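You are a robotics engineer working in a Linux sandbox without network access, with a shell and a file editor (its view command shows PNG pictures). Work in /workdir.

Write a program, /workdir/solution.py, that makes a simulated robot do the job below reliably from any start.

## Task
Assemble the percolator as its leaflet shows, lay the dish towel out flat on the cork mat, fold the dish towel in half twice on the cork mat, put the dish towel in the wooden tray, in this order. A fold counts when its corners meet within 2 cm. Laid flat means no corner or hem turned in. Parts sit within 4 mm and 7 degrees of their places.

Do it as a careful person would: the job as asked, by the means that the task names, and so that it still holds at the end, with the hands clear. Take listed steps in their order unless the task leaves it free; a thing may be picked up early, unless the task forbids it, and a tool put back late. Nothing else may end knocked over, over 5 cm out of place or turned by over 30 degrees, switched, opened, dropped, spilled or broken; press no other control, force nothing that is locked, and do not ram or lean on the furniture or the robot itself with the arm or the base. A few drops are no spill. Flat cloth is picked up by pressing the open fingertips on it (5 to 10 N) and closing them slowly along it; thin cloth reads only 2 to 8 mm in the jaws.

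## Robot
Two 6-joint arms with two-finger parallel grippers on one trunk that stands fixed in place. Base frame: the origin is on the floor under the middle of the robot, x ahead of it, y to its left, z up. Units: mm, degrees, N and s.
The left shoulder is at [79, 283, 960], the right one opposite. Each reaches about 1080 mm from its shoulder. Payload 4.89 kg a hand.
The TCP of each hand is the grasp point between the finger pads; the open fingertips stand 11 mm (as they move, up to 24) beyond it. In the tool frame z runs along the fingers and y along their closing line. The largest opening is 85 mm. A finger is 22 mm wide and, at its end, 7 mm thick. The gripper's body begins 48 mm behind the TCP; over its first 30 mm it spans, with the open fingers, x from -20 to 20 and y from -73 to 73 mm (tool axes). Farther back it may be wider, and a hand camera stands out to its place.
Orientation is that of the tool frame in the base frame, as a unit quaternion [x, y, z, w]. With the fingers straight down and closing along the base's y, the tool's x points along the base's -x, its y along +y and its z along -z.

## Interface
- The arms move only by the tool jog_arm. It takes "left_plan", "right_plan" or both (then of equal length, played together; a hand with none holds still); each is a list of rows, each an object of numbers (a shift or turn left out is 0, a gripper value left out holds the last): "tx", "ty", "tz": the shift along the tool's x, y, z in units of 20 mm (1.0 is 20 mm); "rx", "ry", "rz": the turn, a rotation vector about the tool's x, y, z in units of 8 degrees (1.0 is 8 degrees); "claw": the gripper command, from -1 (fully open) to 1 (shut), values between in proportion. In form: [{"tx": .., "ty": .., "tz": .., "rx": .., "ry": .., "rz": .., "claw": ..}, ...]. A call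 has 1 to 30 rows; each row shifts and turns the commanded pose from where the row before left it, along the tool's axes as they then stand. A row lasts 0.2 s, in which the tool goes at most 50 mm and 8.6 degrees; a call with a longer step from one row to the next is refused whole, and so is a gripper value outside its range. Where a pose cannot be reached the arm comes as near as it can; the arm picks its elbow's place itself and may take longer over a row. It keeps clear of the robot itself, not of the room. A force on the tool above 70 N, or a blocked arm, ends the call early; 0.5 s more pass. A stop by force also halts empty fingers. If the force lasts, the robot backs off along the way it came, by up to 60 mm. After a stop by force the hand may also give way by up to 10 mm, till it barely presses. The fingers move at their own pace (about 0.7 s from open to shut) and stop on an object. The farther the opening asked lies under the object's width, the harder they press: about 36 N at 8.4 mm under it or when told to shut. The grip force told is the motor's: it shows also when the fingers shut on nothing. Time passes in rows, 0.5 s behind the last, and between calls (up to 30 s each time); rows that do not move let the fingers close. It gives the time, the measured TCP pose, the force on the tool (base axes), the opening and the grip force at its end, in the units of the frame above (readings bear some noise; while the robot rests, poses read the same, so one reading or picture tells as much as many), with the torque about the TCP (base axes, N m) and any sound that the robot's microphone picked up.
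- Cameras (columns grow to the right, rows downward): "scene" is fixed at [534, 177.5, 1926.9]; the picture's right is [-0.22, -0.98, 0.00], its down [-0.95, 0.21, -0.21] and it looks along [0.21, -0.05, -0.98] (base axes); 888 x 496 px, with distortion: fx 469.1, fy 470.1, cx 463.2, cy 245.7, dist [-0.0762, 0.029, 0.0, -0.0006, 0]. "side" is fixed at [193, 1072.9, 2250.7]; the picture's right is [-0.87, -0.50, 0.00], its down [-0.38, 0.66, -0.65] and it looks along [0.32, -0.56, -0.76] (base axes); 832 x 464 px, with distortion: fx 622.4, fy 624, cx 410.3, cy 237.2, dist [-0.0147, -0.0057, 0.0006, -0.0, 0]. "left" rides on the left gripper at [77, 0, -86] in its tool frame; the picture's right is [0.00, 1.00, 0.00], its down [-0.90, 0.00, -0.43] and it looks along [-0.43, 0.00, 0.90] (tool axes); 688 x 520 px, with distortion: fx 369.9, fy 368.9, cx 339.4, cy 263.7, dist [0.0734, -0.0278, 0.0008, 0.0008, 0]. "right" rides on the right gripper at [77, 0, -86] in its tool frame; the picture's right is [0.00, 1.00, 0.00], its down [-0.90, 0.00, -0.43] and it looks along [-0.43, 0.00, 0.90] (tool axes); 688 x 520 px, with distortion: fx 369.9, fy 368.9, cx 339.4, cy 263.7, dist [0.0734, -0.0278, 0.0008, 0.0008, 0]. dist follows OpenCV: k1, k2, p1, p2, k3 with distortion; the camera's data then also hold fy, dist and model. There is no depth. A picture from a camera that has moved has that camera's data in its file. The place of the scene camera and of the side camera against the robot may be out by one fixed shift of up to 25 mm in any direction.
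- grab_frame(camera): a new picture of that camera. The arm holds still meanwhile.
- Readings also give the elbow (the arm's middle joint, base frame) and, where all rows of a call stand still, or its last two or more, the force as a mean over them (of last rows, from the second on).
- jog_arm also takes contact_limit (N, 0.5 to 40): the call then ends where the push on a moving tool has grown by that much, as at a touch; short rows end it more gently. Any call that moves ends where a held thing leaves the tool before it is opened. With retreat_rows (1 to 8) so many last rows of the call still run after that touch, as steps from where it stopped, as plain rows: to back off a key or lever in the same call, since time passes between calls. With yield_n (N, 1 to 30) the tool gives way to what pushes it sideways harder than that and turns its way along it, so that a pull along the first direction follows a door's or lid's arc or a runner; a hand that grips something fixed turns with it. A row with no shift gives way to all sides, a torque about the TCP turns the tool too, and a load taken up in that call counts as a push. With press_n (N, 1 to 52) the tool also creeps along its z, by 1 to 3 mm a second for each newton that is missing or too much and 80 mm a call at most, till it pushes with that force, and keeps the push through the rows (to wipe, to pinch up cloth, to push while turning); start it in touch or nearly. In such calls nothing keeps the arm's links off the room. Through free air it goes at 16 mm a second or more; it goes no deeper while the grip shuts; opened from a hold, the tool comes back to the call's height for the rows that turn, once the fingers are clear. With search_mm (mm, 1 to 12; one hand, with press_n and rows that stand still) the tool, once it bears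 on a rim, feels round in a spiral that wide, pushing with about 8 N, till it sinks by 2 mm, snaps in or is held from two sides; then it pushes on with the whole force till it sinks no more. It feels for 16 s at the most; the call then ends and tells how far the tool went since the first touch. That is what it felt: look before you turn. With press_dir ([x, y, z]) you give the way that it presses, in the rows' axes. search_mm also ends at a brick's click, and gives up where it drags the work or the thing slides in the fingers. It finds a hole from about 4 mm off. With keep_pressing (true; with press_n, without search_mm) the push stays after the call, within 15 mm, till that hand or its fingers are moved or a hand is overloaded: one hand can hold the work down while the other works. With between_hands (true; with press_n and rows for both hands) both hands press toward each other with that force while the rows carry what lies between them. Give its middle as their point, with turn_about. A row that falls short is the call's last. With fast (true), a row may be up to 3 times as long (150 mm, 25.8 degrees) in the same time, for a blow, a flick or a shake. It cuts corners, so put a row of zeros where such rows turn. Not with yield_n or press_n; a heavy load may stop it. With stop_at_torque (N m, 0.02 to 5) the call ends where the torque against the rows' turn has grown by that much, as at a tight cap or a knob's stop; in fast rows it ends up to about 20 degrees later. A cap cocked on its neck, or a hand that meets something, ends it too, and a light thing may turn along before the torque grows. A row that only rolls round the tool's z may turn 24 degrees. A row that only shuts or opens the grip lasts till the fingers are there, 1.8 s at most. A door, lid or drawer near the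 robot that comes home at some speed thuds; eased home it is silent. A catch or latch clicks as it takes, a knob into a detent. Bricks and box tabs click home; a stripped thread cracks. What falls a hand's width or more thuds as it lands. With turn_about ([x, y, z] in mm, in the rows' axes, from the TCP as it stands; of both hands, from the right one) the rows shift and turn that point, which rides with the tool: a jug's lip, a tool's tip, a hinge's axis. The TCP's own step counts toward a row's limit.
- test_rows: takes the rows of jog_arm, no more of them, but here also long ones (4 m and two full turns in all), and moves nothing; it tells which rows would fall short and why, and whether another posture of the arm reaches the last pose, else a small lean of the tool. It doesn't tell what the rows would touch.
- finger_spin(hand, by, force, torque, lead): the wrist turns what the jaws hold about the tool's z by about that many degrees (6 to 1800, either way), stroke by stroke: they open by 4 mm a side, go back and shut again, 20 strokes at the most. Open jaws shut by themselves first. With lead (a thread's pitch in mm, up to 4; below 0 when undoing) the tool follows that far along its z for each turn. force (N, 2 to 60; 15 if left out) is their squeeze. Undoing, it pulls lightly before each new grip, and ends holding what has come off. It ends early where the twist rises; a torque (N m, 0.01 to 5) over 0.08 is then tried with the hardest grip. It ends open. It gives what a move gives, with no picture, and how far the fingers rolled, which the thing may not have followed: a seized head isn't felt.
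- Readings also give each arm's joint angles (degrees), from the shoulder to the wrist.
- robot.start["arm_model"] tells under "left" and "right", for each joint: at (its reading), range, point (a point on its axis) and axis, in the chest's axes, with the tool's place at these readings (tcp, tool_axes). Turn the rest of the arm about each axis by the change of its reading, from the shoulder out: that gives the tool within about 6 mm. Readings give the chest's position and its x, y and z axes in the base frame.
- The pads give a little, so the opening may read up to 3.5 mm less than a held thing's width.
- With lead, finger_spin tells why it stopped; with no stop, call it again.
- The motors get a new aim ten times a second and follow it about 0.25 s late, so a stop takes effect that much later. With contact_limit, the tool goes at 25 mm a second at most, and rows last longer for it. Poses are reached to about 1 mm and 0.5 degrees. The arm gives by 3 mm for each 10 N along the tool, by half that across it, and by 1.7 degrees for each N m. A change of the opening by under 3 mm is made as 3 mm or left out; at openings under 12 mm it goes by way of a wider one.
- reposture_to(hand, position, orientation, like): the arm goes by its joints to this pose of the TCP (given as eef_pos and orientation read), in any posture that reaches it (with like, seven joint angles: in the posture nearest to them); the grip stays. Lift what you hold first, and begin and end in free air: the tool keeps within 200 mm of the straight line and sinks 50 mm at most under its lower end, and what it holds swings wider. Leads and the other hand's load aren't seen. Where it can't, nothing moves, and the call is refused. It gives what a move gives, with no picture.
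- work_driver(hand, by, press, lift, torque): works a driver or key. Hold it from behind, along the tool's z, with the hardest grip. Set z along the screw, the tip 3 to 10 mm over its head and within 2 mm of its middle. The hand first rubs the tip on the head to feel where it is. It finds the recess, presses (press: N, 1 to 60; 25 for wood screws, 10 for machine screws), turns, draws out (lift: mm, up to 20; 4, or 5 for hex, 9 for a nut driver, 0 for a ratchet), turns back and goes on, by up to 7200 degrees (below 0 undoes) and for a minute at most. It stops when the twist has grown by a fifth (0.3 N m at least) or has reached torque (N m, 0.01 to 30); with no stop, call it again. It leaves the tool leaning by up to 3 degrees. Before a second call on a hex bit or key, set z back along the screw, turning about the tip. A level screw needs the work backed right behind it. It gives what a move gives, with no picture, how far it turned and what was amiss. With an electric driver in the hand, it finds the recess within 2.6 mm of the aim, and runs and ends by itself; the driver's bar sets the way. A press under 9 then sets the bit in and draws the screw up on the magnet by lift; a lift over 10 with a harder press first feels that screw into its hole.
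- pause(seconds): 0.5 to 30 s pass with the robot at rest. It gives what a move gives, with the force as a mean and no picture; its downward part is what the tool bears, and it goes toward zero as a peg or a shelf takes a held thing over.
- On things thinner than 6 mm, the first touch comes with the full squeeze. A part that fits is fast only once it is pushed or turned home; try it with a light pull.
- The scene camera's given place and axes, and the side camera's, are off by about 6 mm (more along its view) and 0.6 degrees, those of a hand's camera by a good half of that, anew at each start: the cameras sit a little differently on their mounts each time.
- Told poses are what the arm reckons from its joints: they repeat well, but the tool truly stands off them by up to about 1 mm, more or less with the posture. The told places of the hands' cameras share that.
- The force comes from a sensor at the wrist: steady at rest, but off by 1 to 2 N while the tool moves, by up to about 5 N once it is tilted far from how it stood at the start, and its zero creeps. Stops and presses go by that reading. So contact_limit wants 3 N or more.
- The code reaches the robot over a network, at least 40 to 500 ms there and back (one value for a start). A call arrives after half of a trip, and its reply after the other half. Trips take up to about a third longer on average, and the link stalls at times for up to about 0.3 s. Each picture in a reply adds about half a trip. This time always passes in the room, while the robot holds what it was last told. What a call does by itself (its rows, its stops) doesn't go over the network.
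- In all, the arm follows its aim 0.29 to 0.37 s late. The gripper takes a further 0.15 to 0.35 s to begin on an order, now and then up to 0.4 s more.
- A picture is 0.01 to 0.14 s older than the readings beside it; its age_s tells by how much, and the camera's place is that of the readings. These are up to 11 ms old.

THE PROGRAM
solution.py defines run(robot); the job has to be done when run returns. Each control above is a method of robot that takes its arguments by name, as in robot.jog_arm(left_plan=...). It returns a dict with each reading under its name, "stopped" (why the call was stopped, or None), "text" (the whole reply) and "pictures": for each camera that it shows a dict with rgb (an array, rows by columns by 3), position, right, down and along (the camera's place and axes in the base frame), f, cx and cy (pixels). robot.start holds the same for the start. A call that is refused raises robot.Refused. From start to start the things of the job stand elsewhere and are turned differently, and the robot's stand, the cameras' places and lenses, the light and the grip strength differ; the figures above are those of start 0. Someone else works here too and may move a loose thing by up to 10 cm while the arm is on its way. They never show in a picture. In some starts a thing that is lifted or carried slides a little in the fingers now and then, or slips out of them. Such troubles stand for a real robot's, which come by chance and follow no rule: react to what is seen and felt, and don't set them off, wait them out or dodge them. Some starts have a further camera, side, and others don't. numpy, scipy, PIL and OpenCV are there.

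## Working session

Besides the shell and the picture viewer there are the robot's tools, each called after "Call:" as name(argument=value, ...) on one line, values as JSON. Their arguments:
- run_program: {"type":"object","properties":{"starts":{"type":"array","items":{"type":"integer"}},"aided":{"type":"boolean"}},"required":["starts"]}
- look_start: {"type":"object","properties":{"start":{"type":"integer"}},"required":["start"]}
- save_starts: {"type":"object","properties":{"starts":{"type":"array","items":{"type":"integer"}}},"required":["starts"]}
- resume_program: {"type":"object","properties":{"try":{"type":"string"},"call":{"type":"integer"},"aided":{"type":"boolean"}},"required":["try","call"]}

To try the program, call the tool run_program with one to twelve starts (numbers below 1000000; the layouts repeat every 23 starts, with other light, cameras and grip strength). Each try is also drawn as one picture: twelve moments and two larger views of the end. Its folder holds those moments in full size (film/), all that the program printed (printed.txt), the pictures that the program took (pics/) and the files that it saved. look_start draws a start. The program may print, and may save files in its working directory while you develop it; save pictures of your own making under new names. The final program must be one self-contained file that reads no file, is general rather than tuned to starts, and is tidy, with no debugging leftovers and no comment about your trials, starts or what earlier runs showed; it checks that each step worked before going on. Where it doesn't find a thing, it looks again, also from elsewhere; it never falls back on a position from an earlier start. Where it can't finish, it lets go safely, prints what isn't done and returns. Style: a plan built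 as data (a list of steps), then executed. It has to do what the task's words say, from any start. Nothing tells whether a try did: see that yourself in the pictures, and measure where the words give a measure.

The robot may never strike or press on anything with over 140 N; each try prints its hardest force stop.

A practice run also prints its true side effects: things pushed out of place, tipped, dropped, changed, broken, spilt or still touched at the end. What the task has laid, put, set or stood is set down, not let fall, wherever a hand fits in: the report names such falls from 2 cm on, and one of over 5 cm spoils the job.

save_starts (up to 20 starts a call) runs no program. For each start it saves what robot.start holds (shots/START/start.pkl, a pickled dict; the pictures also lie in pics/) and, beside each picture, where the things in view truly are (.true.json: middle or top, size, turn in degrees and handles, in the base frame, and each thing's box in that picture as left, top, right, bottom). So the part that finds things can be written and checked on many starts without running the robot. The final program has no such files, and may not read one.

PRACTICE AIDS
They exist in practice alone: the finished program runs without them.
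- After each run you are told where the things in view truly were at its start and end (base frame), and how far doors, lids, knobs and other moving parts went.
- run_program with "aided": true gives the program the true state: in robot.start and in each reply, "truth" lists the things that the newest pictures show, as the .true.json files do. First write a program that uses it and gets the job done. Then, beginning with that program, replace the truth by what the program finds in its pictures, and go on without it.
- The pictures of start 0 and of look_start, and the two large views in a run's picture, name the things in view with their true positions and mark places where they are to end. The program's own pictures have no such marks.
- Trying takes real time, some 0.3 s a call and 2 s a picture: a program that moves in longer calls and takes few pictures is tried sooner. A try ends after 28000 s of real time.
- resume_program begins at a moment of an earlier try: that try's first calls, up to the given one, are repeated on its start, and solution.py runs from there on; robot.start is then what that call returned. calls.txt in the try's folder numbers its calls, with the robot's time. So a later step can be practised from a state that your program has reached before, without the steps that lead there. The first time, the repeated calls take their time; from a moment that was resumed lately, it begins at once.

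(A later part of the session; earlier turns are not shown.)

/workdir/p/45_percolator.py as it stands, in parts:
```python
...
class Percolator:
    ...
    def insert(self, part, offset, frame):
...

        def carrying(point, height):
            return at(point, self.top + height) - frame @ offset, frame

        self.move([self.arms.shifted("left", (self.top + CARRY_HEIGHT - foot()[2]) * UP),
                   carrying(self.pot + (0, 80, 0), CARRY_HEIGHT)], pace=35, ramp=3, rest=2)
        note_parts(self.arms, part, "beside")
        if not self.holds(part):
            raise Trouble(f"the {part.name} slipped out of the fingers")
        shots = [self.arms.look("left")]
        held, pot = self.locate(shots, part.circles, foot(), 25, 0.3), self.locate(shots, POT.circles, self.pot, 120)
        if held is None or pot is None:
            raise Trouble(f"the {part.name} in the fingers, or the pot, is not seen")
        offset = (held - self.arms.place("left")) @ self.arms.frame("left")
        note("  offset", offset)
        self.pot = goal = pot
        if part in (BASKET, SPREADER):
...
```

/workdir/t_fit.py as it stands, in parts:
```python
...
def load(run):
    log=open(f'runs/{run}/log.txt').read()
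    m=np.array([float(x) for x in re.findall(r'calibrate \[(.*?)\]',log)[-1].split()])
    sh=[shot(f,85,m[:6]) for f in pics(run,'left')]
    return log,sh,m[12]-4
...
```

Call:
run_program(starts=[174,175,176,177,178,179,180,181,182,183,184,185], aided=true)

```text
start 174: the program ran to its end; ended at 571 s after 246 calls; force stops 0; side effects: none; picture: runs/047_start174/film.png
truly, at the start (base frame, mm): coffee pot middle [922.0, 369.0, 797.0], turned -37.0 degrees; pump stem middle [682.0, 469.0, 804.0], turned -139.0 degrees; coffee basket middle [657.0, 360.0, 758.0], turned -56.0 degrees; spreader plate middle [783.0, 362.0, 746.0], turned -99.0 degrees; coffee pot lid middle [814.0, 513.0, 759.0], turned 93.0 degrees; dish towel middle [805.0, 20.0, 765.0], its own corners [[667.0, 53.0, 749.0], [764.0, 37.0, 745.0], [933.0, 13.0, 747.0], [764.0, 4.0, 804.0]], 21% lying open; cork mat top [810.0, -10.0, 744.0], turned -90.0 degrees; wooden tray top [790.0, -433.0, 746.0], turned -90.0 degrees
truly, at the end (base frame, mm): coffee pot middle [922.0, 369.0, 797.0], turned -37.0 degrees; pump stem middle [914.0, 375.0, 808.0], turned -114.0 degrees; coffee basket middle [914.0, 376.0, 834.0], turned -57.0 degrees; spreader plate middle [914.0, 376.0, 858.0], turned -73.0 degrees; coffee pot lid middle [913.0, 376.0, 868.0], turned 148.0 degrees; dish towel middle [790.0, -420.0, 750.0], its own corners [[686.0, -363.0, 753.0], [684.0, -363.0, 747.0], [686.0, -356.0, 747.0], [684.0, -361.0, 751.0]], 26% lying open; cork mat top [810.0, -10.0, 744.0], turned -90.0 degrees; wooden tray top [790.0, -433.0, 746.0], turned -90.0 degrees; wooden tray middle [790.0, -433.0, 757.0], turned -90.0 degrees
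The job is done.

start 175: the program ran to its end; ended at 502 s after 238 calls; force stops 0; side effects: none; picture: runs/047_start175/film.png
truly, at the start (base frame, mm): coffee pot middle [891.0, 314.0, 797.0], turned -15.0 degrees; pump stem middle [723.0, 445.0, 804.0], turned -17.0 degrees; coffee basket middle [633.0, 307.0, 758.0], turned -15.0 degrees; spreader plate middle [730.0, 344.0, 746.0], turned 110.0 degrees; coffee pot lid middle [833.0, 438.0, 759.0], turned -87.0 degrees; dish towel middle [849.0, -154.0, 766.0], its own corners [[733.0, -100.0, 759.0], [814.0, -141.0, 745.0], [985.0, -183.0, 745.0], [802.0, -185.0, 797.0]], 17% lying open; cork mat top [810.0, -60.0, 744.0], turned -90.0 degrees; wooden tray top [790.0, -483.0, 746.0], turned -90.0 degrees; wooden tray middle [790.0, -483.0, 757.0], turned -90.0 degrees
truly, at the end (base frame, mm): coffee pot middle [891.0, 314.0, 797.0], turned -15.0 degrees; pump stem middle [878.0, 318.0, 808.0], turned 24.0 degrees; coffee basket middle [878.0, 318.0, 834.0], turned -19.0 degrees; spreader plate middle [878.0, 318.0, 858.0], turned 116.0 degrees; coffee pot lid middle [880.0, 317.0, 868.0], turned -16.0 degrees; dish towel middle [789.0, -473.0, 750.0], its own corners [[687.0, -416.0, 756.0], [682.0, -409.0, 747.0], [684.0, -406.0, 748.0], [684.0, -417.0, 753.0]], 26% lying open; cork mat top [810.0, -60.0, 744.0], turned -90.0 degrees; wooden tray top [790.0, -483.0, 746.0], turned -90.0 degrees; wooden tray middle [790.0, -483.0, 757.0], turned -90.0 degrees
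The job is done.

start 176: the program ran to its end; ended at 487 s after 240 calls; force stops 0; side effects: none; picture: runs/047_start176/film.png
truly, at the start (base frame, mm): coffee pot middle [942.0, 317.0, 797.0], turned -10.0 degrees; pump stem middle [716.0, 504.0, 804.0], turned 6.0 degrees; coffee basket middle [696.0, 409.0, 758.0], turned -68.0 degrees; spreader plate middle [788.0, 336.0, 746.0], turned 70.0 degrees; coffee pot lid middle [850.0, 467.0, 759.0], turned -58.0 degrees; dish towel middle [824.0, -51.0, 769.0], its own corners [[687.0, -38.0, 747.0], [792.0, -63.0, 745.0], [955.0, -72.0, 745.0], [782.0, -22.0, 772.0]], 16% lying open; cork mat top [810.0, -10.0, 744.0], turned -90.0 degrees; wooden tray top [790.0, -433.0, 746.0], turned -90.0 degrees
truly, at the end (base frame, mm): coffee pot middle [942.0, 317.0, 797.0], turned -10.0 degrees; pump stem middle [931.0, 320.0, 808.0], turned 49.0 degrees; coffee basket middle [931.0, 319.0, 834.0], turned -46.0 degrees; spreader plate middle [932.0, 320.0, 858.0], turned 78.0 degrees; coffee pot lid middle [931.0, 320.0, 868.0], turned 6.0 degrees; dish towel middle [790.0, -417.0, 752.0], its own corners [[687.0, -360.0, 754.0], [685.0, -363.0, 747.0], [686.0, -358.0, 748.0], [685.0, -361.0, 752.0]], 25% lying open; cork mat top [810.0, -10.0, 744.0], turned -90.0 degrees; wooden tray top [790.0, -433.0, 746.0], turned -90.0 degrees; wooden tray middle [790.0, -433.0, 757.0], turned -90.0 degrees
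The job is done.

start 177: the program ran to its end; ended at 502 s after 250 calls; force stops 0; side effects: none; picture: runs/047_start177/film.png
truly, at the start (base frame, mm): coffee pot middle [918.0, 322.0, 797.0], turned 49.0 degrees; pump stem middle [707.0, 497.0, 804.0], turned 74.0 degrees; coffee basket middle [663.0, 364.0, 758.0], turned -157.0 degrees; spreader plate middle [784.0, 392.0, 746.0], turned 170.0 degrees; coffee pot lid middle [843.0, 506.0, 759.0], turned 86.0 degrees; dish towel middle [850.0, -49.0, 766.0], its own corners [[715.0, -16.0, 745.0], [800.0, -64.0, 745.0], [939.0, -98.0, 745.0], [803.0, -1.0, 758.0]], 20% lying open; cork mat top [810.0, -10.0, 744.0], turned -90.0 degrees; wooden tray top [790.0, -433.0, 746.0], turned -90.0 degrees
truly, at the end (base frame, mm): coffee pot middle [918.0, 322.0, 797.0], turned 49.0 degrees; pump stem middle [910.0, 313.0, 808.0], turned 122.0 degrees; coffee basket middle [910.0, 314.0, 834.0], turned -153.0 degrees; spreader plate middle [911.0, 313.0, 858.0], turned -156.0 degrees; coffee pot lid middle [910.0, 313.0, 868.0], turned 164.0 degrees; dish towel middle [791.0, -422.0, 752.0], its own corners [[688.0, -367.0, 758.0], [684.0, -372.0, 747.0], [682.0, -363.0, 750.0], [685.0, -368.0, 751.0]], 25% lying open; cork mat top [810.0, -10.0, 744.0], turned -90.0 degrees; wooden tray top [790.0, -433.0, 746.0], turned -90.0 degrees; wooden tray middle [790.0, -433.0, 757.0], turned -90.0 degrees
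The job is done.

start 178: the program ran to its end; ended at 556 s after 257 calls; force stops 0; side effects: none; picture: runs/047_start178/film.png
truly, at the start (base frame, mm): coffee pot middle [940.0, 421.0, 797.0], turned -125.0 degrees; pump stem middle [795.0, 514.0, 804.0], turned 50.0 degrees; coffee basket middle [695.0, 452.0, 758.0], turned 86.0 degrees; spreader plate middle [785.0, 401.0, 746.0], turned -49.0 degrees; coffee pot lid middle [930.0, 598.0, 759.0], turned 143.0 degrees; dish towel middle [835.0, 95.0, 766.0], its own corners [[714.0, 175.0, 756.0], [790.0, 110.0, 745.0], [929.0, 15.0, 745.0], [866.0, 146.0, 755.0]], 19% lying open; cork mat top [810.0, 90.0, 744.0], turned -90.0 degrees; wooden tray top [790.0, -333.0, 746.0], turned -90.0 degrees
truly, at the end (base frame, mm): coffee pot middle [940.0, 421.0, 797.0], turned -125.0 degrees; pump stem middle [947.0, 431.0, 808.0], turned 128.0 degrees; coffee basket middle [947.0, 431.0, 834.0], turned 101.0 degrees; spreader plate middle [947.0, 431.0, 858.0], turned -49.0 degrees; coffee pot lid middle [947.0, 430.0, 868.0], turned -172.0 degrees; dish towel middle [791.0, -344.0, 750.0], its own corners [[690.0, -404.0, 752.0], [685.0, -401.0, 747.0], [685.0, -407.0, 749.0], [685.0, -404.0, 751.0]], 25% lying open; cork mat top [810.0, 90.0, 744.0], turned -90.0 degrees; wooden tray top [790.0, -333.0, 746.0], turned -90.0 degrees; wooden tray middle [790.0, -333.0, 757.0], turned -90.0 degrees
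The job is done.

start 179: the program ran to its end; ended at 546 s after 237 calls; force stops 0; side effects: none; picture: runs/047_start179/film.png
truly, at the start (base frame, mm): coffee pot middle [912.0, 325.0, 797.0], turned 146.0 degrees; pump stem middle [668.0, 346.0, 804.0], turned -88.0 degrees; coffee basket middle [670.0, 490.0, 758.0], turned 30.0 degrees; spreader plate middle [762.0, 361.0, 746.0], turned 87.0 degrees; coffee pot lid middle [814.0, 491.0, 759.0], turned -177.0 degrees; dish towel middle [777.0, -30.0, 769.0], its own corners [[662.0, 15.0, 745.0], [748.0, -22.0, 745.0], [883.0, -110.0, 745.0], [735.0, -7.0, 804.0]], 17% lying open; cork mat top [810.0, -10.0, 744.0], turned -90.0 degrees; wooden tray top [790.0, -433.0, 746.0], turned -90.0 degrees
truly, at the end (base frame, mm): coffee pot middle [912.0, 325.0, 797.0], turned 146.0 degrees; pump stem middle [921.0, 319.0, 808.0], turned -80.0 degrees; coffee basket middle [921.0, 319.0, 834.0], turned 68.0 degrees; spreader plate middle [922.0, 319.0, 858.0], turned 105.0 degrees; coffee pot lid middle [922.0, 319.0, 868.0], turned -116.0 degrees; dish towel middle [789.0, -424.0, 750.0], its own corners [[685.0, -367.0, 755.0], [685.0, -360.0, 747.0], [684.0, -358.0, 748.0], [685.0, -363.0, 754.0]], 26% lying open; cork mat top [810.0, -10.0, 744.0], turned -90.0 degrees; wooden tray top [790.0, -433.0, 746.0], turned -90.0 degrees; wooden tray middle [790.0, -433.0, 757.0], turned -90.0 degrees
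The job is done.

start 180: the program ran to its end; ended at 471 s after 251 calls; force stops 0; side effects: none; picture: runs/047_start180/film.png
truly, at the start (base frame, mm): coffee pot middle [858.0, 249.0, 797.0], turned 108.0 degrees; pump stem middle [668.0, 326.0, 804.0], turned 173.0 degrees; coffee basket middle [675.0, 232.0, 758.0], turned -76.0 degrees; spreader plate middle [774.0, 409.0, 746.0], turned -66.0 degrees; coffee pot lid middle [889.0, 416.0, 759.0], turned -15.0 degrees; dish towel middle [772.0, -157.0, 765.0], its own corners [[637.0, -138.0, 745.0], [733.0, -147.0, 745.0], [889.0, -113.0, 751.0], [722.0, -259.0, 745.0]], 24% lying open; cork mat top [810.0, -110.0, 744.0], turned -90.0 degrees; wooden tray top [790.0, -533.0, 746.0], turned -90.0 degrees; wooden tray middle [790.0, -533.0, 757.0], turned -90.0 degrees
truly, at the end (base frame, mm): coffee pot middle [858.0, 249.0, 797.0], turned 108.0 degrees; pump stem middle [862.0, 239.0, 808.0], turned -166.0 degrees; coffee basket middle [863.0, 239.0, 834.0], turned -82.0 degrees; spreader plate middle [863.0, 239.0, 858.0], turned -6.0 degrees; coffee pot lid middle [862.0, 239.0, 868.0], turned 80.0 degrees; dish towel middle [791.0, -519.0, 752.0], its own corners [[688.0, -462.0, 754.0], [685.0, -468.0, 747.0], [684.0, -463.0, 748.0], [682.0, -464.0, 752.0]], 25% lying open; cork mat top [810.0, -110.0, 744.0], turned -90.0 degrees; wooden tray top [790.0, -533.0, 746.0], turned -90.0 degrees; wooden tray middle [790.0, -533.0, 757.0], turned -90.0 degrees
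The job is done.

start 181: the program ran to its end; ended at 534 s after 245 calls; force stops 0; side effects: none; picture: runs/047_start181/film.png
truly, at the start (base frame, mm): coffee pot middle [921.0, 246.0, 797.0], turned 171.0 degrees; pump stem middle [646.0, 258.0, 804.0], turned 145.0 degrees; coffee basket middle [693.0, 419.0, 758.0], turned 180.0 degrees; spreader plate middle [791.0, 263.0, 746.0], turned -178.0 degrees; coffee pot lid middle [823.0, 399.0, 759.0], turned -81.0 degrees; dish towel middle [843.0, -179.0, 764.0], its own corners [[759.0, -91.0, 766.0], [816.0, -155.0, 745.0], [962.0, -236.0, 747.0], [794.0, -278.0, 745.0]], 21% lying open; cork mat top [810.0, -110.0, 744.0], turned -90.0 degrees; wooden tray top [790.0, -533.0, 746.0], turned -90.0 degrees
truly, at the end (base frame, mm): coffee pot middle [921.0, 245.0, 797.0], turned 170.0 degrees; pump stem middle [931.0, 245.0, 808.0], turned 167.0 degrees; coffee basket middle [931.0, 246.0, 834.0], turned -160.0 degrees; spreader plate middle [931.0, 245.0, 858.0], turned -173.0 degrees; coffee pot lid middle [931.0, 244.0, 868.0], turned -25.0 degrees; dish towel middle [790.0, -519.0, 752.0], its own corners [[688.0, -460.0, 753.0], [686.0, -462.0, 747.0], [687.0, -458.0, 751.0], [685.0, -462.0, 752.0]], 24% lying open; cork mat top [810.0, -110.0, 744.0], turned -90.0 degrees; wooden tray top [790.0, -533.0, 746.0], turned -90.0 degrees; wooden tray middle [790.0, -533.0, 757.0], turned -90.0 degrees
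The job is done.

start 182: the program ran to its end; ended at 504 s after 224 calls; force stops 0; side effects: none; picture: runs/047_start182/film.png
truly, at the start (base frame, mm): coffee pot middle [900.0, 367.0, 797.0], turned -7.0 degrees; pump stem middle [645.0, 519.0, 804.0], turned 16.0 degrees; coffee basket middle [656.0, 401.0, 758.0], turned -11.0 degrees; spreader plate middle [750.0, 370.0, 746.0], turned -10.0 degrees; coffee pot lid middle [844.0, 504.0, 759.0], turned 137.0 degrees; dish towel middle [775.0, -63.0, 765.0], its own corners [[663.0, -15.0, 755.0], [759.0, -58.0, 745.0], [890.0, -71.0, 745.0], [696.0, -136.0, 752.0]], 23% lying open; cork mat top [810.0, -10.0, 744.0], turned -90.0 degrees; wooden tray top [790.0, -433.0, 746.0], turned -90.0 degrees
truly, at the end (base frame, mm): coffee pot middle [900.0, 367.0, 797.0], turned -7.0 degrees; pump stem middle [888.0, 370.0, 808.0], turned 54.0 degrees; coffee basket middle [889.0, 370.0, 834.0], turned 3.0 degrees; spreader plate middle [889.0, 369.0, 858.0], turned -5.0 degrees; coffee pot lid middle [888.0, 369.0, 868.0], turned -152.0 degrees; dish towel middle [788.0, -423.0, 750.0], its own corners [[686.0, -363.0, 757.0], [683.0, -361.0, 747.0], [683.0, -357.0, 748.0], [685.0, -359.0, 753.0]], 26% lying open; cork mat top [810.0, -10.0, 744.0], turned -90.0 degrees; wooden tray top [790.0, -433.0, 746.0], turned -90.0 degrees; wooden tray middle [790.0, -433.0, 757.0], turned -90.0 degrees
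The job is done.

start 183: the program ran to its end; ended at 507 s after 236 calls; force stops 0; side effects: none; picture: runs/047_start183/film.png
truly, at the start (base frame, mm): coffee pot middle [882.0, 230.0, 797.0], turned 106.0 degrees; pump stem middle [617.0, 335.0, 804.0], turned -80.0 degrees; coffee basket middle [652.0, 215.0, 758.0], turned -70.0 degrees; spreader plate middle [748.0, 235.0, 746.0], turned -85.0 degrees; coffee pot lid middle [741.0, 381.0, 759.0], turned -107.0 degrees; dish towel middle [827.0, -102.0, 766.0], its own corners [[710.0, -31.0, 745.0], [797.0, -84.0, 745.0], [928.0, -148.0, 753.0], [749.0, -133.0, 745.0]], 21% lying open; cork mat top [810.0, -110.0, 744.0], turned -90.0 degrees; wooden tray top [790.0, -533.0, 746.0], turned -90.0 degrees
truly, at the end (base frame, mm): coffee pot middle [882.0, 230.0, 797.0], turned 106.0 degrees; pump stem middle [887.0, 220.0, 808.0], turned -61.0 degrees; coffee basket middle [887.0, 220.0, 834.0], turned -74.0 degrees; spreader plate middle [887.0, 220.0, 858.0], turned -83.0 degrees; coffee pot lid middle [885.0, 219.0, 868.0], turned -63.0 degrees; dish towel middle [790.0, -518.0, 752.0], its own corners [[686.0, -461.0, 752.0], [688.0, -460.0, 747.0], [688.0, -458.0, 749.0], [686.0, -460.0, 750.0]], 24% lying open; cork mat top [810.0, -110.0, 744.0], turned -90.0 degrees; wooden tray top [790.0, -533.0, 746.0], turned -90.0 degrees; wooden tray middle [790.0, -533.0, 757.0], turned -90.0 degrees
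The job is done.

start 184: the program ran to its end; ended at 451 s after 240 calls; force stops 0; side effects: none; picture: runs/047_start184/film.png
truly, at the start (base frame, mm): coffee pot middle [943.0, 353.0, 797.0], turned -134.0 degrees; pump stem middle [707.0, 452.0, 804.0], turned -167.0 degrees; coffee basket middle [647.0, 350.0, 758.0], turned 124.0 degrees; spreader plate middle [749.0, 311.0, 746.0], turned 102.0 degrees; coffee pot lid middle [830.0, 506.0, 759.0], turned 168.0 degrees; dish towel middle [829.0, 22.0, 765.0], its own corners [[726.0, 111.0, 750.0], [790.0, 33.0, 745.0], [949.0, -56.0, 747.0], [806.0, -34.0, 760.0]], 20% lying open; cork mat top [810.0, -10.0, 744.0], turned -90.0 degrees; wooden tray top [790.0, -433.0, 746.0], turned -90.0 degrees
truly, at the end (base frame, mm): coffee pot middle [943.0, 353.0, 797.0], turned -134.0 degrees; pump stem middle [952.0, 362.0, 808.0], turned -143.0 degrees; coffee basket middle [952.0, 363.0, 834.0], turned 126.0 degrees; spreader plate middle [952.0, 362.0, 858.0], turned 92.0 degrees; coffee pot lid middle [952.0, 362.0, 868.0], turned -137.0 degrees; dish towel middle [792.0, -421.0, 750.0], its own corners [[687.0, -361.0, 755.0], [685.0, -362.0, 747.0], [686.0, -358.0, 753.0], [685.0, -361.0, 753.0]], 26% lying open; cork mat top [810.0, -10.0, 744.0], turned -90.0 degrees; wooden tray top [790.0, -433.0, 746.0], turned -90.0 degrees; wooden tray middle [790.0, -433.0, 757.0], turned -90.0 degrees
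The job is done.

start 185: the program ran to its end; ended at 499 s after 236 calls; force stops 0; side effects: none; picture: runs/047_start185/film.png
truly, at the start (base frame, mm): coffee pot middle [945.0, 334.0, 797.0], turned 3.0 degrees; pump stem middle [669.0, 419.0, 804.0], turned -92.0 degrees; coffee basket middle [661.0, 321.0, 758.0], turned -96.0 degrees; spreader plate middle [808.0, 314.0, 746.0], turned 24.0 degrees; coffee pot lid middle [780.0, 451.0, 759.0], turned 84.0 degrees; dish towel middle [820.0, -47.0, 766.0], its own corners [[691.0, 6.0, 745.0], [785.0, -42.0, 745.0], [925.0, -106.0, 748.0], [745.0, -94.0, 747.0]], 22% lying open; cork mat top [810.0, -10.0, 744.0], turned -90.0 degrees; wooden tray top [790.0, -433.0, 746.0], turned -90.0 degrees
truly, at the end (base frame, mm): coffee pot middle [945.0, 334.0, 797.0], turned 3.0 degrees; pump stem middle [934.0, 332.0, 808.0], turned -72.0 degrees; coffee basket middle [934.0, 332.0, 834.0], turned -95.0 degrees; spreader plate middle [934.0, 333.0, 858.0], turned 20.0 degrees; coffee pot lid middle [933.0, 334.0, 868.0], turned 125.0 degrees; dish towel middle [788.0, -417.0, 752.0], its own corners [[686.0, -360.0, 754.0], [685.0, -366.0, 747.0], [683.0, -361.0, 748.0], [682.0, -360.0, 751.0]], 24% lying open; cork mat top [810.0, -10.0, 744.0], turned -90.0 degrees; wooden tray top [790.0, -433.0, 746.0], turned -90.0 degrees; wooden tray middle [790.0, -433.0, 757.0], turned -90.0 degrees
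The job is done.
```

```bash
cd /workdir && python3 lg3.py 047; for d in runs/047_start*; do echo $d $(grep -E "TOWEL view" $d/log.txt | tail -1 | sed 's/.*spread/spread/') $(grep -c TROUBLE $d/log.txt); done
```

```text
start174 !spreader plate is no longer where  
 #fit the spreader plate 1 
 #L a22 405x291/s11/b7 413x296/s2/b4 414x296/s3/b3 
 #F1 302x208/s2/b4(8) 
 #F2 307x209/s6/b5(10) 211x152/s3/b10(10) 
 #S 213x146/s2/b6(10) 205x145/s2/b3(9) END []
start175 
 #L a17 400x290/s11/b5 412x297/s3/b3 413x296/s4/b2 
 #F1 300x209/s2/b4(8) 
 #F2 305x209/s3/b7(10) 211x151/s3/b6(13) 
 #S 213x147/s3/b6(12) 205x144/s3/b7(13) END []
start176 
 #L a14 411x294/s5/b4 414x296/s3/b3 414x296/s2/b4 
 #F1 302x208/s2/b5(7) 
 #F2 306x210/s3/b7(8) 211x151/s2/b5(9) 
 #S 213x146/s2/b4(9) 206x136/s5/b5(8) END []
start177 !coffee basket in fingers, or pot,  
 #fit the coffee basket 1 SLIP !coffee pot lid slipped out of fing 
 #fit the coffee pot lid 1 
 #L a17 401x290/s13/b5 412x295/s3/b3 
 #F1 303x206/s3/b9(11) 
 #F2 308x207/s4/b7(13) 208x151/s2/b5(11) 
 #S 210x145/s2/b3(11) 206x139/s4/b7(13) END []
start178 !pump stem is no longer where it wa 
 #fit the pump stem 1 SLIP !coffee pot lid slipped out of fing 
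 #fit the coffee pot lid 1 
 #L a19 a92 413x295/s2/b3 415x296/s3/b3 
 #F1 301x208/s2/b8(11) 
 #F2 306x210/s4/b6(11) 210x151/s2/b5(8) 
 #S 213x146/s1/b4(8) 203x141/s3/b5(8) END []
start179 
 #L a16 411x295/s4/b4 414x297/s4/b3 414x296/s2/b3 
 #F1 299x209/s2/b3(5) 
 #F2 306x210/s2/b7(6) 211x151/s2/b5(11) 
 #S 212x147/s2/b5(10) 206x145/s3/b5(11) END []
start180 !fingers missed coffee basket 
 #fit the coffee basket 1 
 #L a22 399x277/s16/b4 413x296/s3/b3 414x296/s3/b3 
 #F1 301x206/s2/b6(9) 
 #F2 307x207/s3/b6(12) 211x152/s2/b8(11) 
 #S 213x146/s2/b5(11) 203x140/s4/b4(10) END []
start181 
 #L a19 402x282/s13/b3 413x295/s2/b3 414x296/s3/b2 
 #F1 302x207/s2/b3(8) 
 #F2 307x209/s4/b5(9) 210x151/s2/b7(10) 
 #S 213x147/s2/b5(9) 206x136/s5/b4(7) END []
start182 
 #L a22 412x295/s4/b5 414x296/s2/b3 
 #F1 301x207/s2/b5(6) 
 #F2 308x208/s3/b7(6) 211x151/s2/b7(9) 
 #S 213x146/s2/b5(9) 204x144/s3/b4(11) END []
start183 
 #L a20 408x293/s8/b3 414x296/s3/b3 415x297/s2/b3 
 #F1 300x209/s1/b2(5) 
 #F2 305x210/s4/b7(4) 213x151/s2/b8(10) 
 #S 215x148/s2/b7(12) 206x137/s9/b4(5) END []
start184 
 #L a20 401x289/s10/b4 412x297/s3/b3 413x296/s2/b3 
 #F1 301x208/s2/b4(7) 
 #F2 306x209/s3/b8(7) 211x152/s2/b7(9) 
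 #S 213x146/s2/b5(8) 207x145/s2/b3(8) END []
start185 
 #L a21 401x270/s20/b19 413x295/s3/b3 415x297/s2/b3 
 #F1 301x207/s2/b5(7) 
 #F2 308x208/s3/b7(9) 211x152/s2/b7(11) 
 #S 213x146/s1/b4(10) 205x140/s7/b4(9) END []
runs/047_start174 spread 9 1
runs/047_start175 spread 13 0
runs/047_start176 spread 8 0
runs/047_start177 spread 13 2
runs/047_start178 spread 8 2
runs/047_start179 spread 11 0
runs/047_start180 spread 10 1
runs/047_start181 spread 7 0
runs/047_start182 spread 11 0
runs/047_start183 spread 5 0
runs/047_start184 spread 8 0
runs/047_start185 spread 9 0
```

View /workdir/runs/047_start174/film.png

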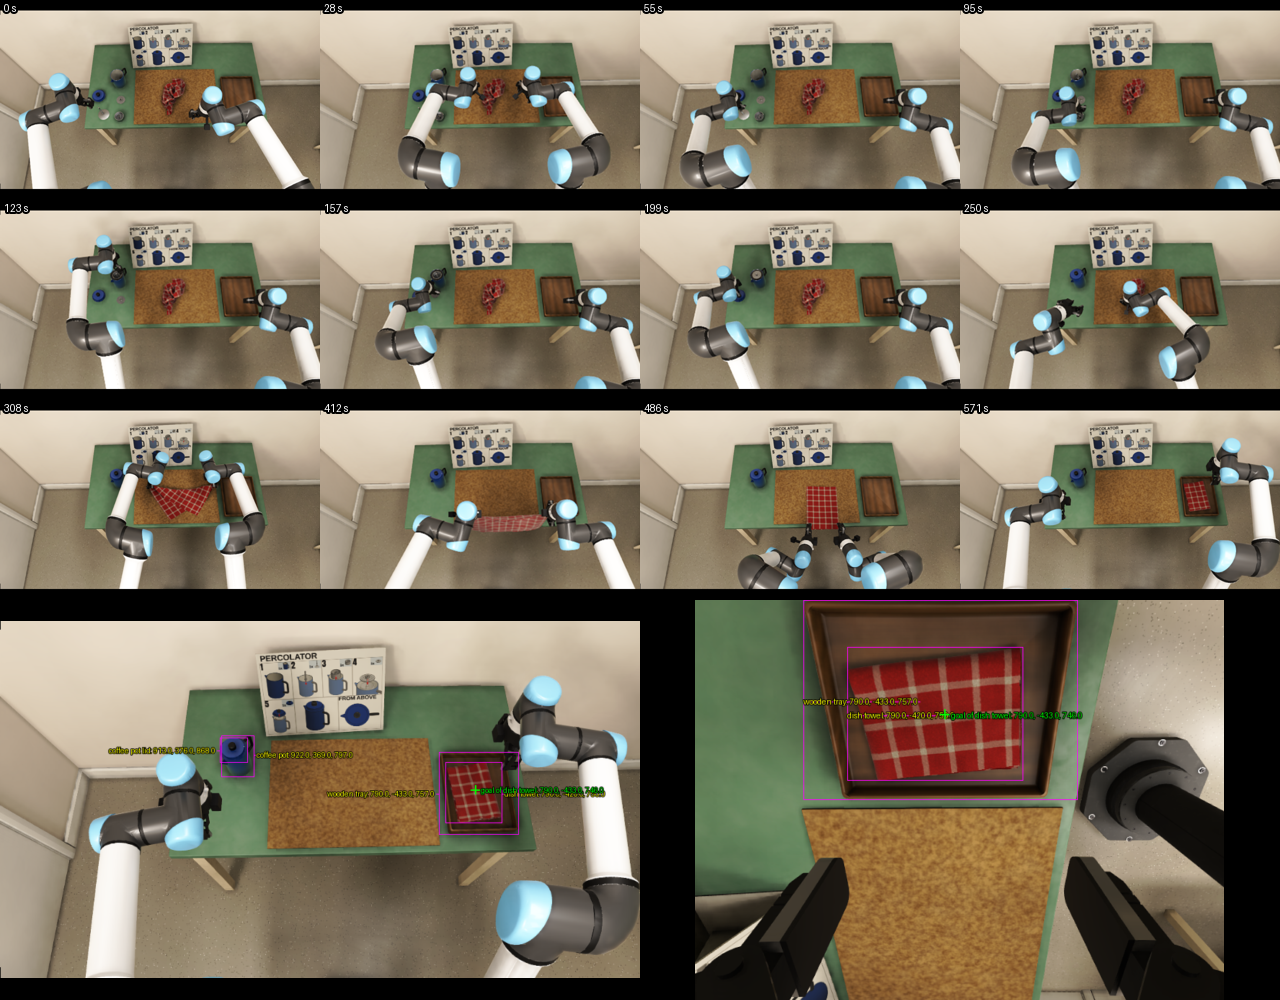

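```bash
cd /workdir && grep -l "slipped out\|in the fingers, or" runs/*/log.txt | while read f; do echo "$f: $(grep -h 'TROUBLE.*\(slipped out\|in the fingers, or\)' $f | sed 's/TROUBLE the //; s/ out of the fingers//; s/in the fingers.*/unseen/' | tr '\n' ';')"; done; echo; for p in "pump stem" "coffee basket" "spreader plate" "coffee pot lid"; do echo $p $(cat runs/*/log.txt | grep -c "PART $p beside"); done; grep -n -B12 -A12 "TROUBLE" runs/047_start177/log.txt | cut -c1-190 | head -80
```

```text
runs/038_start106/log.txt: coffee basket unseen;coffee pot lid slipped;
runs/039_start112/log.txt: coffee pot lid slipped;
runs/039_start113/log.txt: coffee pot lid slipped;
runs/039_start120/log.txt: coffee pot lid slipped;
runs/045_start150/log.txt: coffee basket unseen;coffee basket unseen;coffee pot lid slipped;coffee pot lid slipped;coffee pot lid slipped;
runs/045_start154/log.txt: coffee pot lid slipped;
runs/045_start155/log.txt: coffee basket slipped;
runs/045_start156/log.txt: pump stem slipped;
runs/047_start177/log.txt: coffee basket unseen;coffee pot lid slipped;
runs/047_start178/log.txt: coffee pot lid slipped;

pump stem 75
coffee basket 75
spreader plate 70
coffee pot lid 79
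53-  locate (4.5, 36) 0.79 [664.3 364.5]
54-PART coffee basket round [663, 364, 758] tilt 0 z 740 pot [910.5, 313.3]
55- . take r167 t78  l[672,362,827] w27.3 r[655,-433,992] w85.1
56-  locate (4.5, 36) 0.76 [662.7 364.6]
57-PART coffee basket hover [663, 364, 758] tilt 0 z 740 pot [910.5, 313.3]
58- . take r171 t80  l[662,364,808] w20.0 r[655,-433,992] w85.1
59- . take r173 t82  l[662,365,783] w20.0 r[655,-433,992] w85.1
60- . grip r175 t84  l[663,365,783] w12.8 r[655,-433,992] w85.1
61- . insert r188 t88  l[912,393,927] w12.8 r[655,-433,992] w85.1
62-PART coffee basket beside [912, 393, 903] tilt 0 z 885 pot [910.5, 313.3]
63-  locate (4.5, 36) 0.28 [872.5 353.5]
64-  locate (43, 114.5) 0.71 [910.9 313.8]
65:TROUBLE the coffee basket in the fingers, or the pot, is not seen
66- . let_go r197 t92  l[661,364,795] w12.8 r[655,-433,992] w85.1
67- . let_go r202 t93 stopped in row 1 (left hand): the force on the tool changed by as much l[662,364,782] w12.8 r[655,-433,992] w85.1
68- . grip r204 t94  l[662,364,782] w20.5 r[655,-433,992] w85.1
69- . let_go r207 t96  l[663,364,924] w20.5 r[655,-433,992] w85.1
70-STEP fit the coffee basket 1
71- . look_round r209 t98  l[695,409,1029] w84.7 r[655,-433,992] w85.1
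72- . look_round r215 t100  l[846,410,1028] w84.7 r[655,-433,992] w85.1
73-  locate (43, 114.5) 0.54 [910.6 314. ]
74-  locate (4.5, 36) 0.79 [663.8 365.1]
75-PART coffee basket round [662, 365, 758] tilt 0 z 740 pot [910.5, 313.3]
76- . take r224 t104  l[671,364,828] w27.3 r[655,-433,992] w85.1
77-  locate (4.5, 36) 0.75 [662.3 365. ]
--
135-  locate (43, 114.5) 0.56 [910.7 313.9]
136-  locate (45, 8.3) 0.77 [843.4 505.9]
137-PART coffee pot lid round [843, 506, 759] tilt 0 z 740 pot [910.5, 313.3]
138- . take r357 t172  l[844,499,830] w38.1 r[655,-433,992] w85.1
139-  locate (45, 8.3) 0.7 [843.1 506.1]
140-PART coffee pot lid hover [843, 506, 759] tilt 0 z 740 pot [910.5, 313.3]
141- . take r360 t173  l[844,507,810] w38.1 r[655,-433,992] w85.1
142- . take r363 t175  l[843,506,789] w38.1 r[655,-433,992] w85.1
143- . grip r366 t177  l[843,506,789] w23.5 r[655,-433,992] w85.1
144- . insert r370 t178 stopped in row 6 (left hand): the held thing left the tool; the comman l[846,501,932] w14.7 r[655,-433,992] w85.1
145- . insert r375 t182  l[911,394,934] w14.7 r[655,-433,992] w85.1
146-PART coffee pot lid beside [838, 505, 759] tilt 0 z 740 pot [910.5, 313.3]
147:TROUBLE the coffee pot lid slipped out of the fingers
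148- . let_go r381 t186  l[844,507,803] w14.7 r[655,-433,993] w85.1
149- . let_go r385 t187 stopped in row 1 (left hand): the force on the tool changed by as much l[844,507,803] w14.7 r[655,-433,992] w85.1
150- . grip r388 t188  l[844,507,803] w22.9 r[655,-433,992] w85.1
151- . let_go r390 t189  l[844,507,923] w22.9 r[655,-433,992] w85.1
152-STEP fit the coffee pot lid 1
153- . look_round r394 t192  l[695,410,1030] w84.7 r[655,-433,992] w85.1
154- . look_round r397 t194  l[845,409,1028] w84.7 r[655,-433,992] w85.1
155-  locate (43, 114.5) 0.57 [910.8 314. ]
156-  locate (45, 8.3) 0.77 [838.7 504.5]
157-PART coffee pot lid round [838, 505, 759] tilt 0 z 740 pot [910.5, 313.3]
158- . take r406 t200  l[842,497,830] w37.6 r[655,-433,992] w85.1
159-  locate (45, 8.3) 0.7 [838.4 504.7]
```

```bash
cd /workdir && for f in $(grep -l "slipped out" runs/*/log.txt); do echo "== $f"; grep -B6 "TROUBLE.*slipped out" $f | grep -E "\. (grip|insert|sink)|beside|TROUBLE" | sed 's/ r\[.*//; s/(left hand): the held thing left the tool; the comman/LEFT/' | cut -c1-130; done; cat runs/047_start177/calls.txt | sed -n 60,75p | cut -c1-200; ls runs/047_start177/pics | sed -n 1,40p | tr '\n' ' '
```

```text
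== runs/038_start106/log.txt
 . grip r444 t194  l[834,438,789] w23.8
 . insert r448 t196 stopped in row 6 LEFT l[835,436,929] w14.4
 . insert r454 t200  l[881,398,934] w14.4
PART coffee pot lid beside [877, 456, 759] tilt 0 z 740 pot [879.9, 317.0]
TROUBLE the coffee pot lid slipped out of the fingers
== runs/039_start112/log.txt
 . grip r425 t160  l[824,400,789] w23.9
 . insert r428 t161 stopped in row 5 LEFT l[823,400,915] w13.1
 . insert r433 t164  l[932,324,934] w16.0
PART coffee pot lid beside [821, 397, 759] tilt 0 z 740 pot [932.4, 244.2]
TROUBLE the coffee pot lid slipped out of the fingers
== runs/039_start113/log.txt
 . grip r461 t172  l[845,503,790] w24.0
 . insert r467 t175 stopped in row 8 LEFT l[855,492,935] w14.7
 . insert r473 t178  l[889,448,935] w14.7
PART coffee pot lid beside [848, 506, 759] tilt 0 z 740 pot [888.6, 368.4]
TROUBLE the coffee pot lid slipped out of the fingers
== runs/039_start120/log.txt
 . grip r416 t146  l[942,462,789] w23.9
 . insert r421 t148 stopped in row 6 LEFT l[942,461,925] w14.7
 . insert r426 t151  l[943,393,934] w14.7
PART coffee pot lid beside [958, 466, 759] tilt 0 z 740 pot [943.6, 313.4]
TROUBLE the coffee pot lid slipped out of the fingers
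== runs/045_start150/log.txt
 . grip r544 t233  l[806,512,788] w23.8
 . insert r550 t235 stopped in row 6 LEFT l[809,510,925] w13.7
 . insert r555 t238  l[919,426,933] w15.8
PART coffee pot lid beside [810, 511, 759] tilt 0 z 740 pot [919.6, 345.6]
TROUBLE the coffee pot lid slipped out of the fingers
 . grip r604 t262  l[810,512,788] w24.1
 . insert r609 t264 stopped in row 7 LEFT l[820,503,932] w14.8
 . insert r613 t267  l[920,426,933] w14.8
PART coffee pot lid beside [803, 507, 759] tilt 0 z 740 pot [919.6, 345.6]
TROUBLE the coffee pot lid slipped out of the fingers
 . grip r660 t291  l[802,507,788] w24.1
 . insert r666 t293 stopped in row 5 LEFT l[802,507,913] w14.8
 . insert r671 t297  l[919,425,933] w14.8
PART coffee pot lid beside [805, 508, 759] tilt 0 z 740 pot [919.6, 345.6]
TROUBLE the coffee pot lid slipped out of the fingers
== runs/045_start154/log.txt
 . grip r432 t180  l[843,504,790] w23.6
 . insert r437 t183 stopped in row 7 LEFT l[850,494,934] w15.1
 . insert r442 t186  l[911,392,935] w15.1
PART coffee pot lid beside [874, 519, 759] tilt 0 z 740 pot [910.5, 313.3]
TROUBLE the coffee pot lid slipped out of the fingers
== runs/045_start155/log.txt
 . grip r199 t78  l[693,452,783] w12.8
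 . insert r203 t80 stopped in row 9 LEFT l[783,473,928] w3.6
 . insert r209 t83  l[947,510,927] w3.6
PART coffee basket beside [713, 456, 758] tilt 0 z 740 pot [946.6, 430.4]
TROUBLE the coffee basket slipped out of the fingers
== runs/045_start156/log.txt
 . grip r125 t44  l[666,346,864] w8.0
 . insert r129 t46 stopped in row 7 LEFT l[690,352,1009] w0.0
 . insert r135 t49  l[919,399,1010] w0.0
PART pump stem beside [665, 347, 804] tilt 0 z 740 pot [921.5, 318.6]
TROUBLE the pump stem slipped out of the fingers
== runs/047_start177/log.txt
 . grip r366 t177  l[843,506,789] w23.5
 . insert r370 t178 stopped in row 6 LEFT l[846,501,932] w14.7
 . insert r375 t182  l[911,394,934] w14.7
PART coffee pot lid beside [838, 505, 759] tilt 0 z 740 pot [910.5, 313.3]
TROUBLE the coffee pot lid slipped out of the fingers
== runs/047_start178/log.txt
 . grip r370 t180  l[929,598,790] w23.7
 . insert r375 t183 stopped in row 6 LEFT l[932,584,933] w14.8
 . insert r377 t185  l[946,510,935] w14.8
PART coffee pot lid beside [933, 596, 759] tilt 0 z 740 pot [946.6, 430.4]
TROUBLE the coffee pot lid slipped out of the fingers
60 99.9 s jog_arm
61 100.0 s grab_frame
62 104.5 s jog_arm
63 104.7 s grab_frame
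64 106.6 s jog_arm
65 108.3 s jog_arm
66 109.9 s jog_arm
67 113.8 s jog_arm
68 114.0 s grab_frame
69 116.3 s jog_arm
70 119.8 s jog_arm
71 121.5 s jog_arm
72 122.9 s jog_arm
73 125.5 s jog_arm
74 125.6 s grab_frame
75 129.0 s jog_arm
000_left.json 000_left.png 000_right.json 000_right.png 000_scene.json 000_scene.png 000_side.json 000_side.png 002_left.json 002_left.png 003_right.json 003_right.png 006_left.json 006_left.png 007_right.json 007_right.png 010_left.json 010_left.png 011_right.json 011_right.png 013_left.json 013_left.png 014_right.json 014_right.png 017_left.json 017_left.png 018_right.json 018_right.png 020_left.json 020_left.png 021_right.json 021_right.png 024_right.json 024_right.png 026_left.json 026_left.png 029_left.json 029_left.png 031_left.json 031_left.png 
```

```bash
cd /workdir && sed -n 40,60p runs/047_start177/calls.txt; ls runs/047_start177/pics/*.png | sed -n 16,34p | xargs -n1 basename | tr '\n' ' '; echo; for f in runs/04[57]*/log.txt; do grep -A1 "PART coffee basket beside" $f | grep locate | awk '{printf "%s ", $4}'; done; echo; for p in "pump stem" "spreader plate" "coffee pot lid"; do for f in runs/04[57]*/log.txt; do grep -A1 "PART $p beside" $f | grep locate | awk '{printf "%s ", $4}'; done; echo; done
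```

```text
40 65.5 s grab_frame
41 68.9 s jog_arm
42 69.0 s grab_frame
43 71.6 s jog_arm
44 71.7 s grab_frame
45 73.7 s jog_arm
46 73.8 s grab_frame
47 78.4 s jog_arm
48 78.5 s grab_frame
49 80.5 s jog_arm
50 82.2 s jog_arm
51 83.6 s jog_arm
52 87.5 s jog_arm
53 87.7 s grab_frame
54 91.5 s jog_arm
55 93.1 s jog_arm
56 94.5 s jog_arm
57 96.0 s jog_arm
58 97.8 s jog_arm
59 97.9 s grab_frame
60 99.9 s jog_arm
021_right.png 024_right.png 026_left.png 029_left.png 031_left.png 038_left.png 050_left.png 052_left.png 055_left.png 057_left.png 060_left.png 066_left.png 074_left.png 076_left.png 079_left.png 085_left.png 092_left.png 095_left.png 097_left.png 
0.2 0.21 0.42 0.44 0.43 0.42 0.41 0.42 0.44 0.45 0.43 0.43 0.44 0.45 0.43 0.44 0.45 0.28 0.45 0.47 0.42 0.44 0.43 0.43 0.43 0.45 0.44 
0.53 0.55 0.51 0.54 0.47 0.57 0.55 0.49 0.55 0.59 0.52 0.6 0.56 0.53 0.55 0.53 0.63 0.49 0.49 0.56 0.55 0.57 0.59 0.56 
0.62 0.58 0.63 0.62 0.62 0.69 0.69 0.65 0.66 0.65 0.68 0.68 0.68 0.6 0.63 0.61 0.67 0.64 0.64 0.59 0.6 0.64 0.66 0.63 
0.49 0.55 0.53 0.5 0.53 0.52 0.52 0.55 0.55 0.55 0.53 0.54 0.52 0.49 0.51 0.56 0.52 0.49 0.54 0.48 0.51 0.53 0.45 0.55 
```

```bash
cd /workdir && python3 - <<'EOF'
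from PIL import Image
import json,glob
out=[]
for f in sorted(glob.glob('runs/047_start177/pics/*_left.json')):
    j=json.load(open(f)); out.append((f[-13:-10],[round(v) for v in j['position']]))
print(out[8:22])
a=[Image.open(f'runs/047_start177/pics/{n}_left.png') for n in ('060','066')]
im=Image.new('RGB',(688*2,520)); [im.paste(x,(688*i,0)) for i,x in enumerate(a)]; im.save('v/m.png')
EOF
```

```text
[('029', [788, 411, 1129]), ('031', [654, 546, 1004]), ('038', [830, 392, 1094]), ('050', [856, 367, 1031]), ('052', [859, 259, 1034]), ('055', [639, 410, 1130]), ('057', [789, 410, 1129]), ('060', [597, 379, 913]), ('066', [836, 392, 1014]), ('074', [638, 408, 1130]), ('076', [788, 411, 1128]), ('079', [596, 380, 915]), ('085', [835, 392, 1014]), ('092', [855, 367, 1014])]
```

```bash
cd /workdir && python3 - <<'EOF'
from PIL import Image
a=[Image.open(f'runs/047_start177/pics/{n}_left.png') for n in ('066','085')]
im=Image.new('RGB',(688*2,520)); [im.paste(x,(688*i,0)) for i,x in enumerate(a)]; im.save('v/m.png')
EOF
```

```text
(no output)
```

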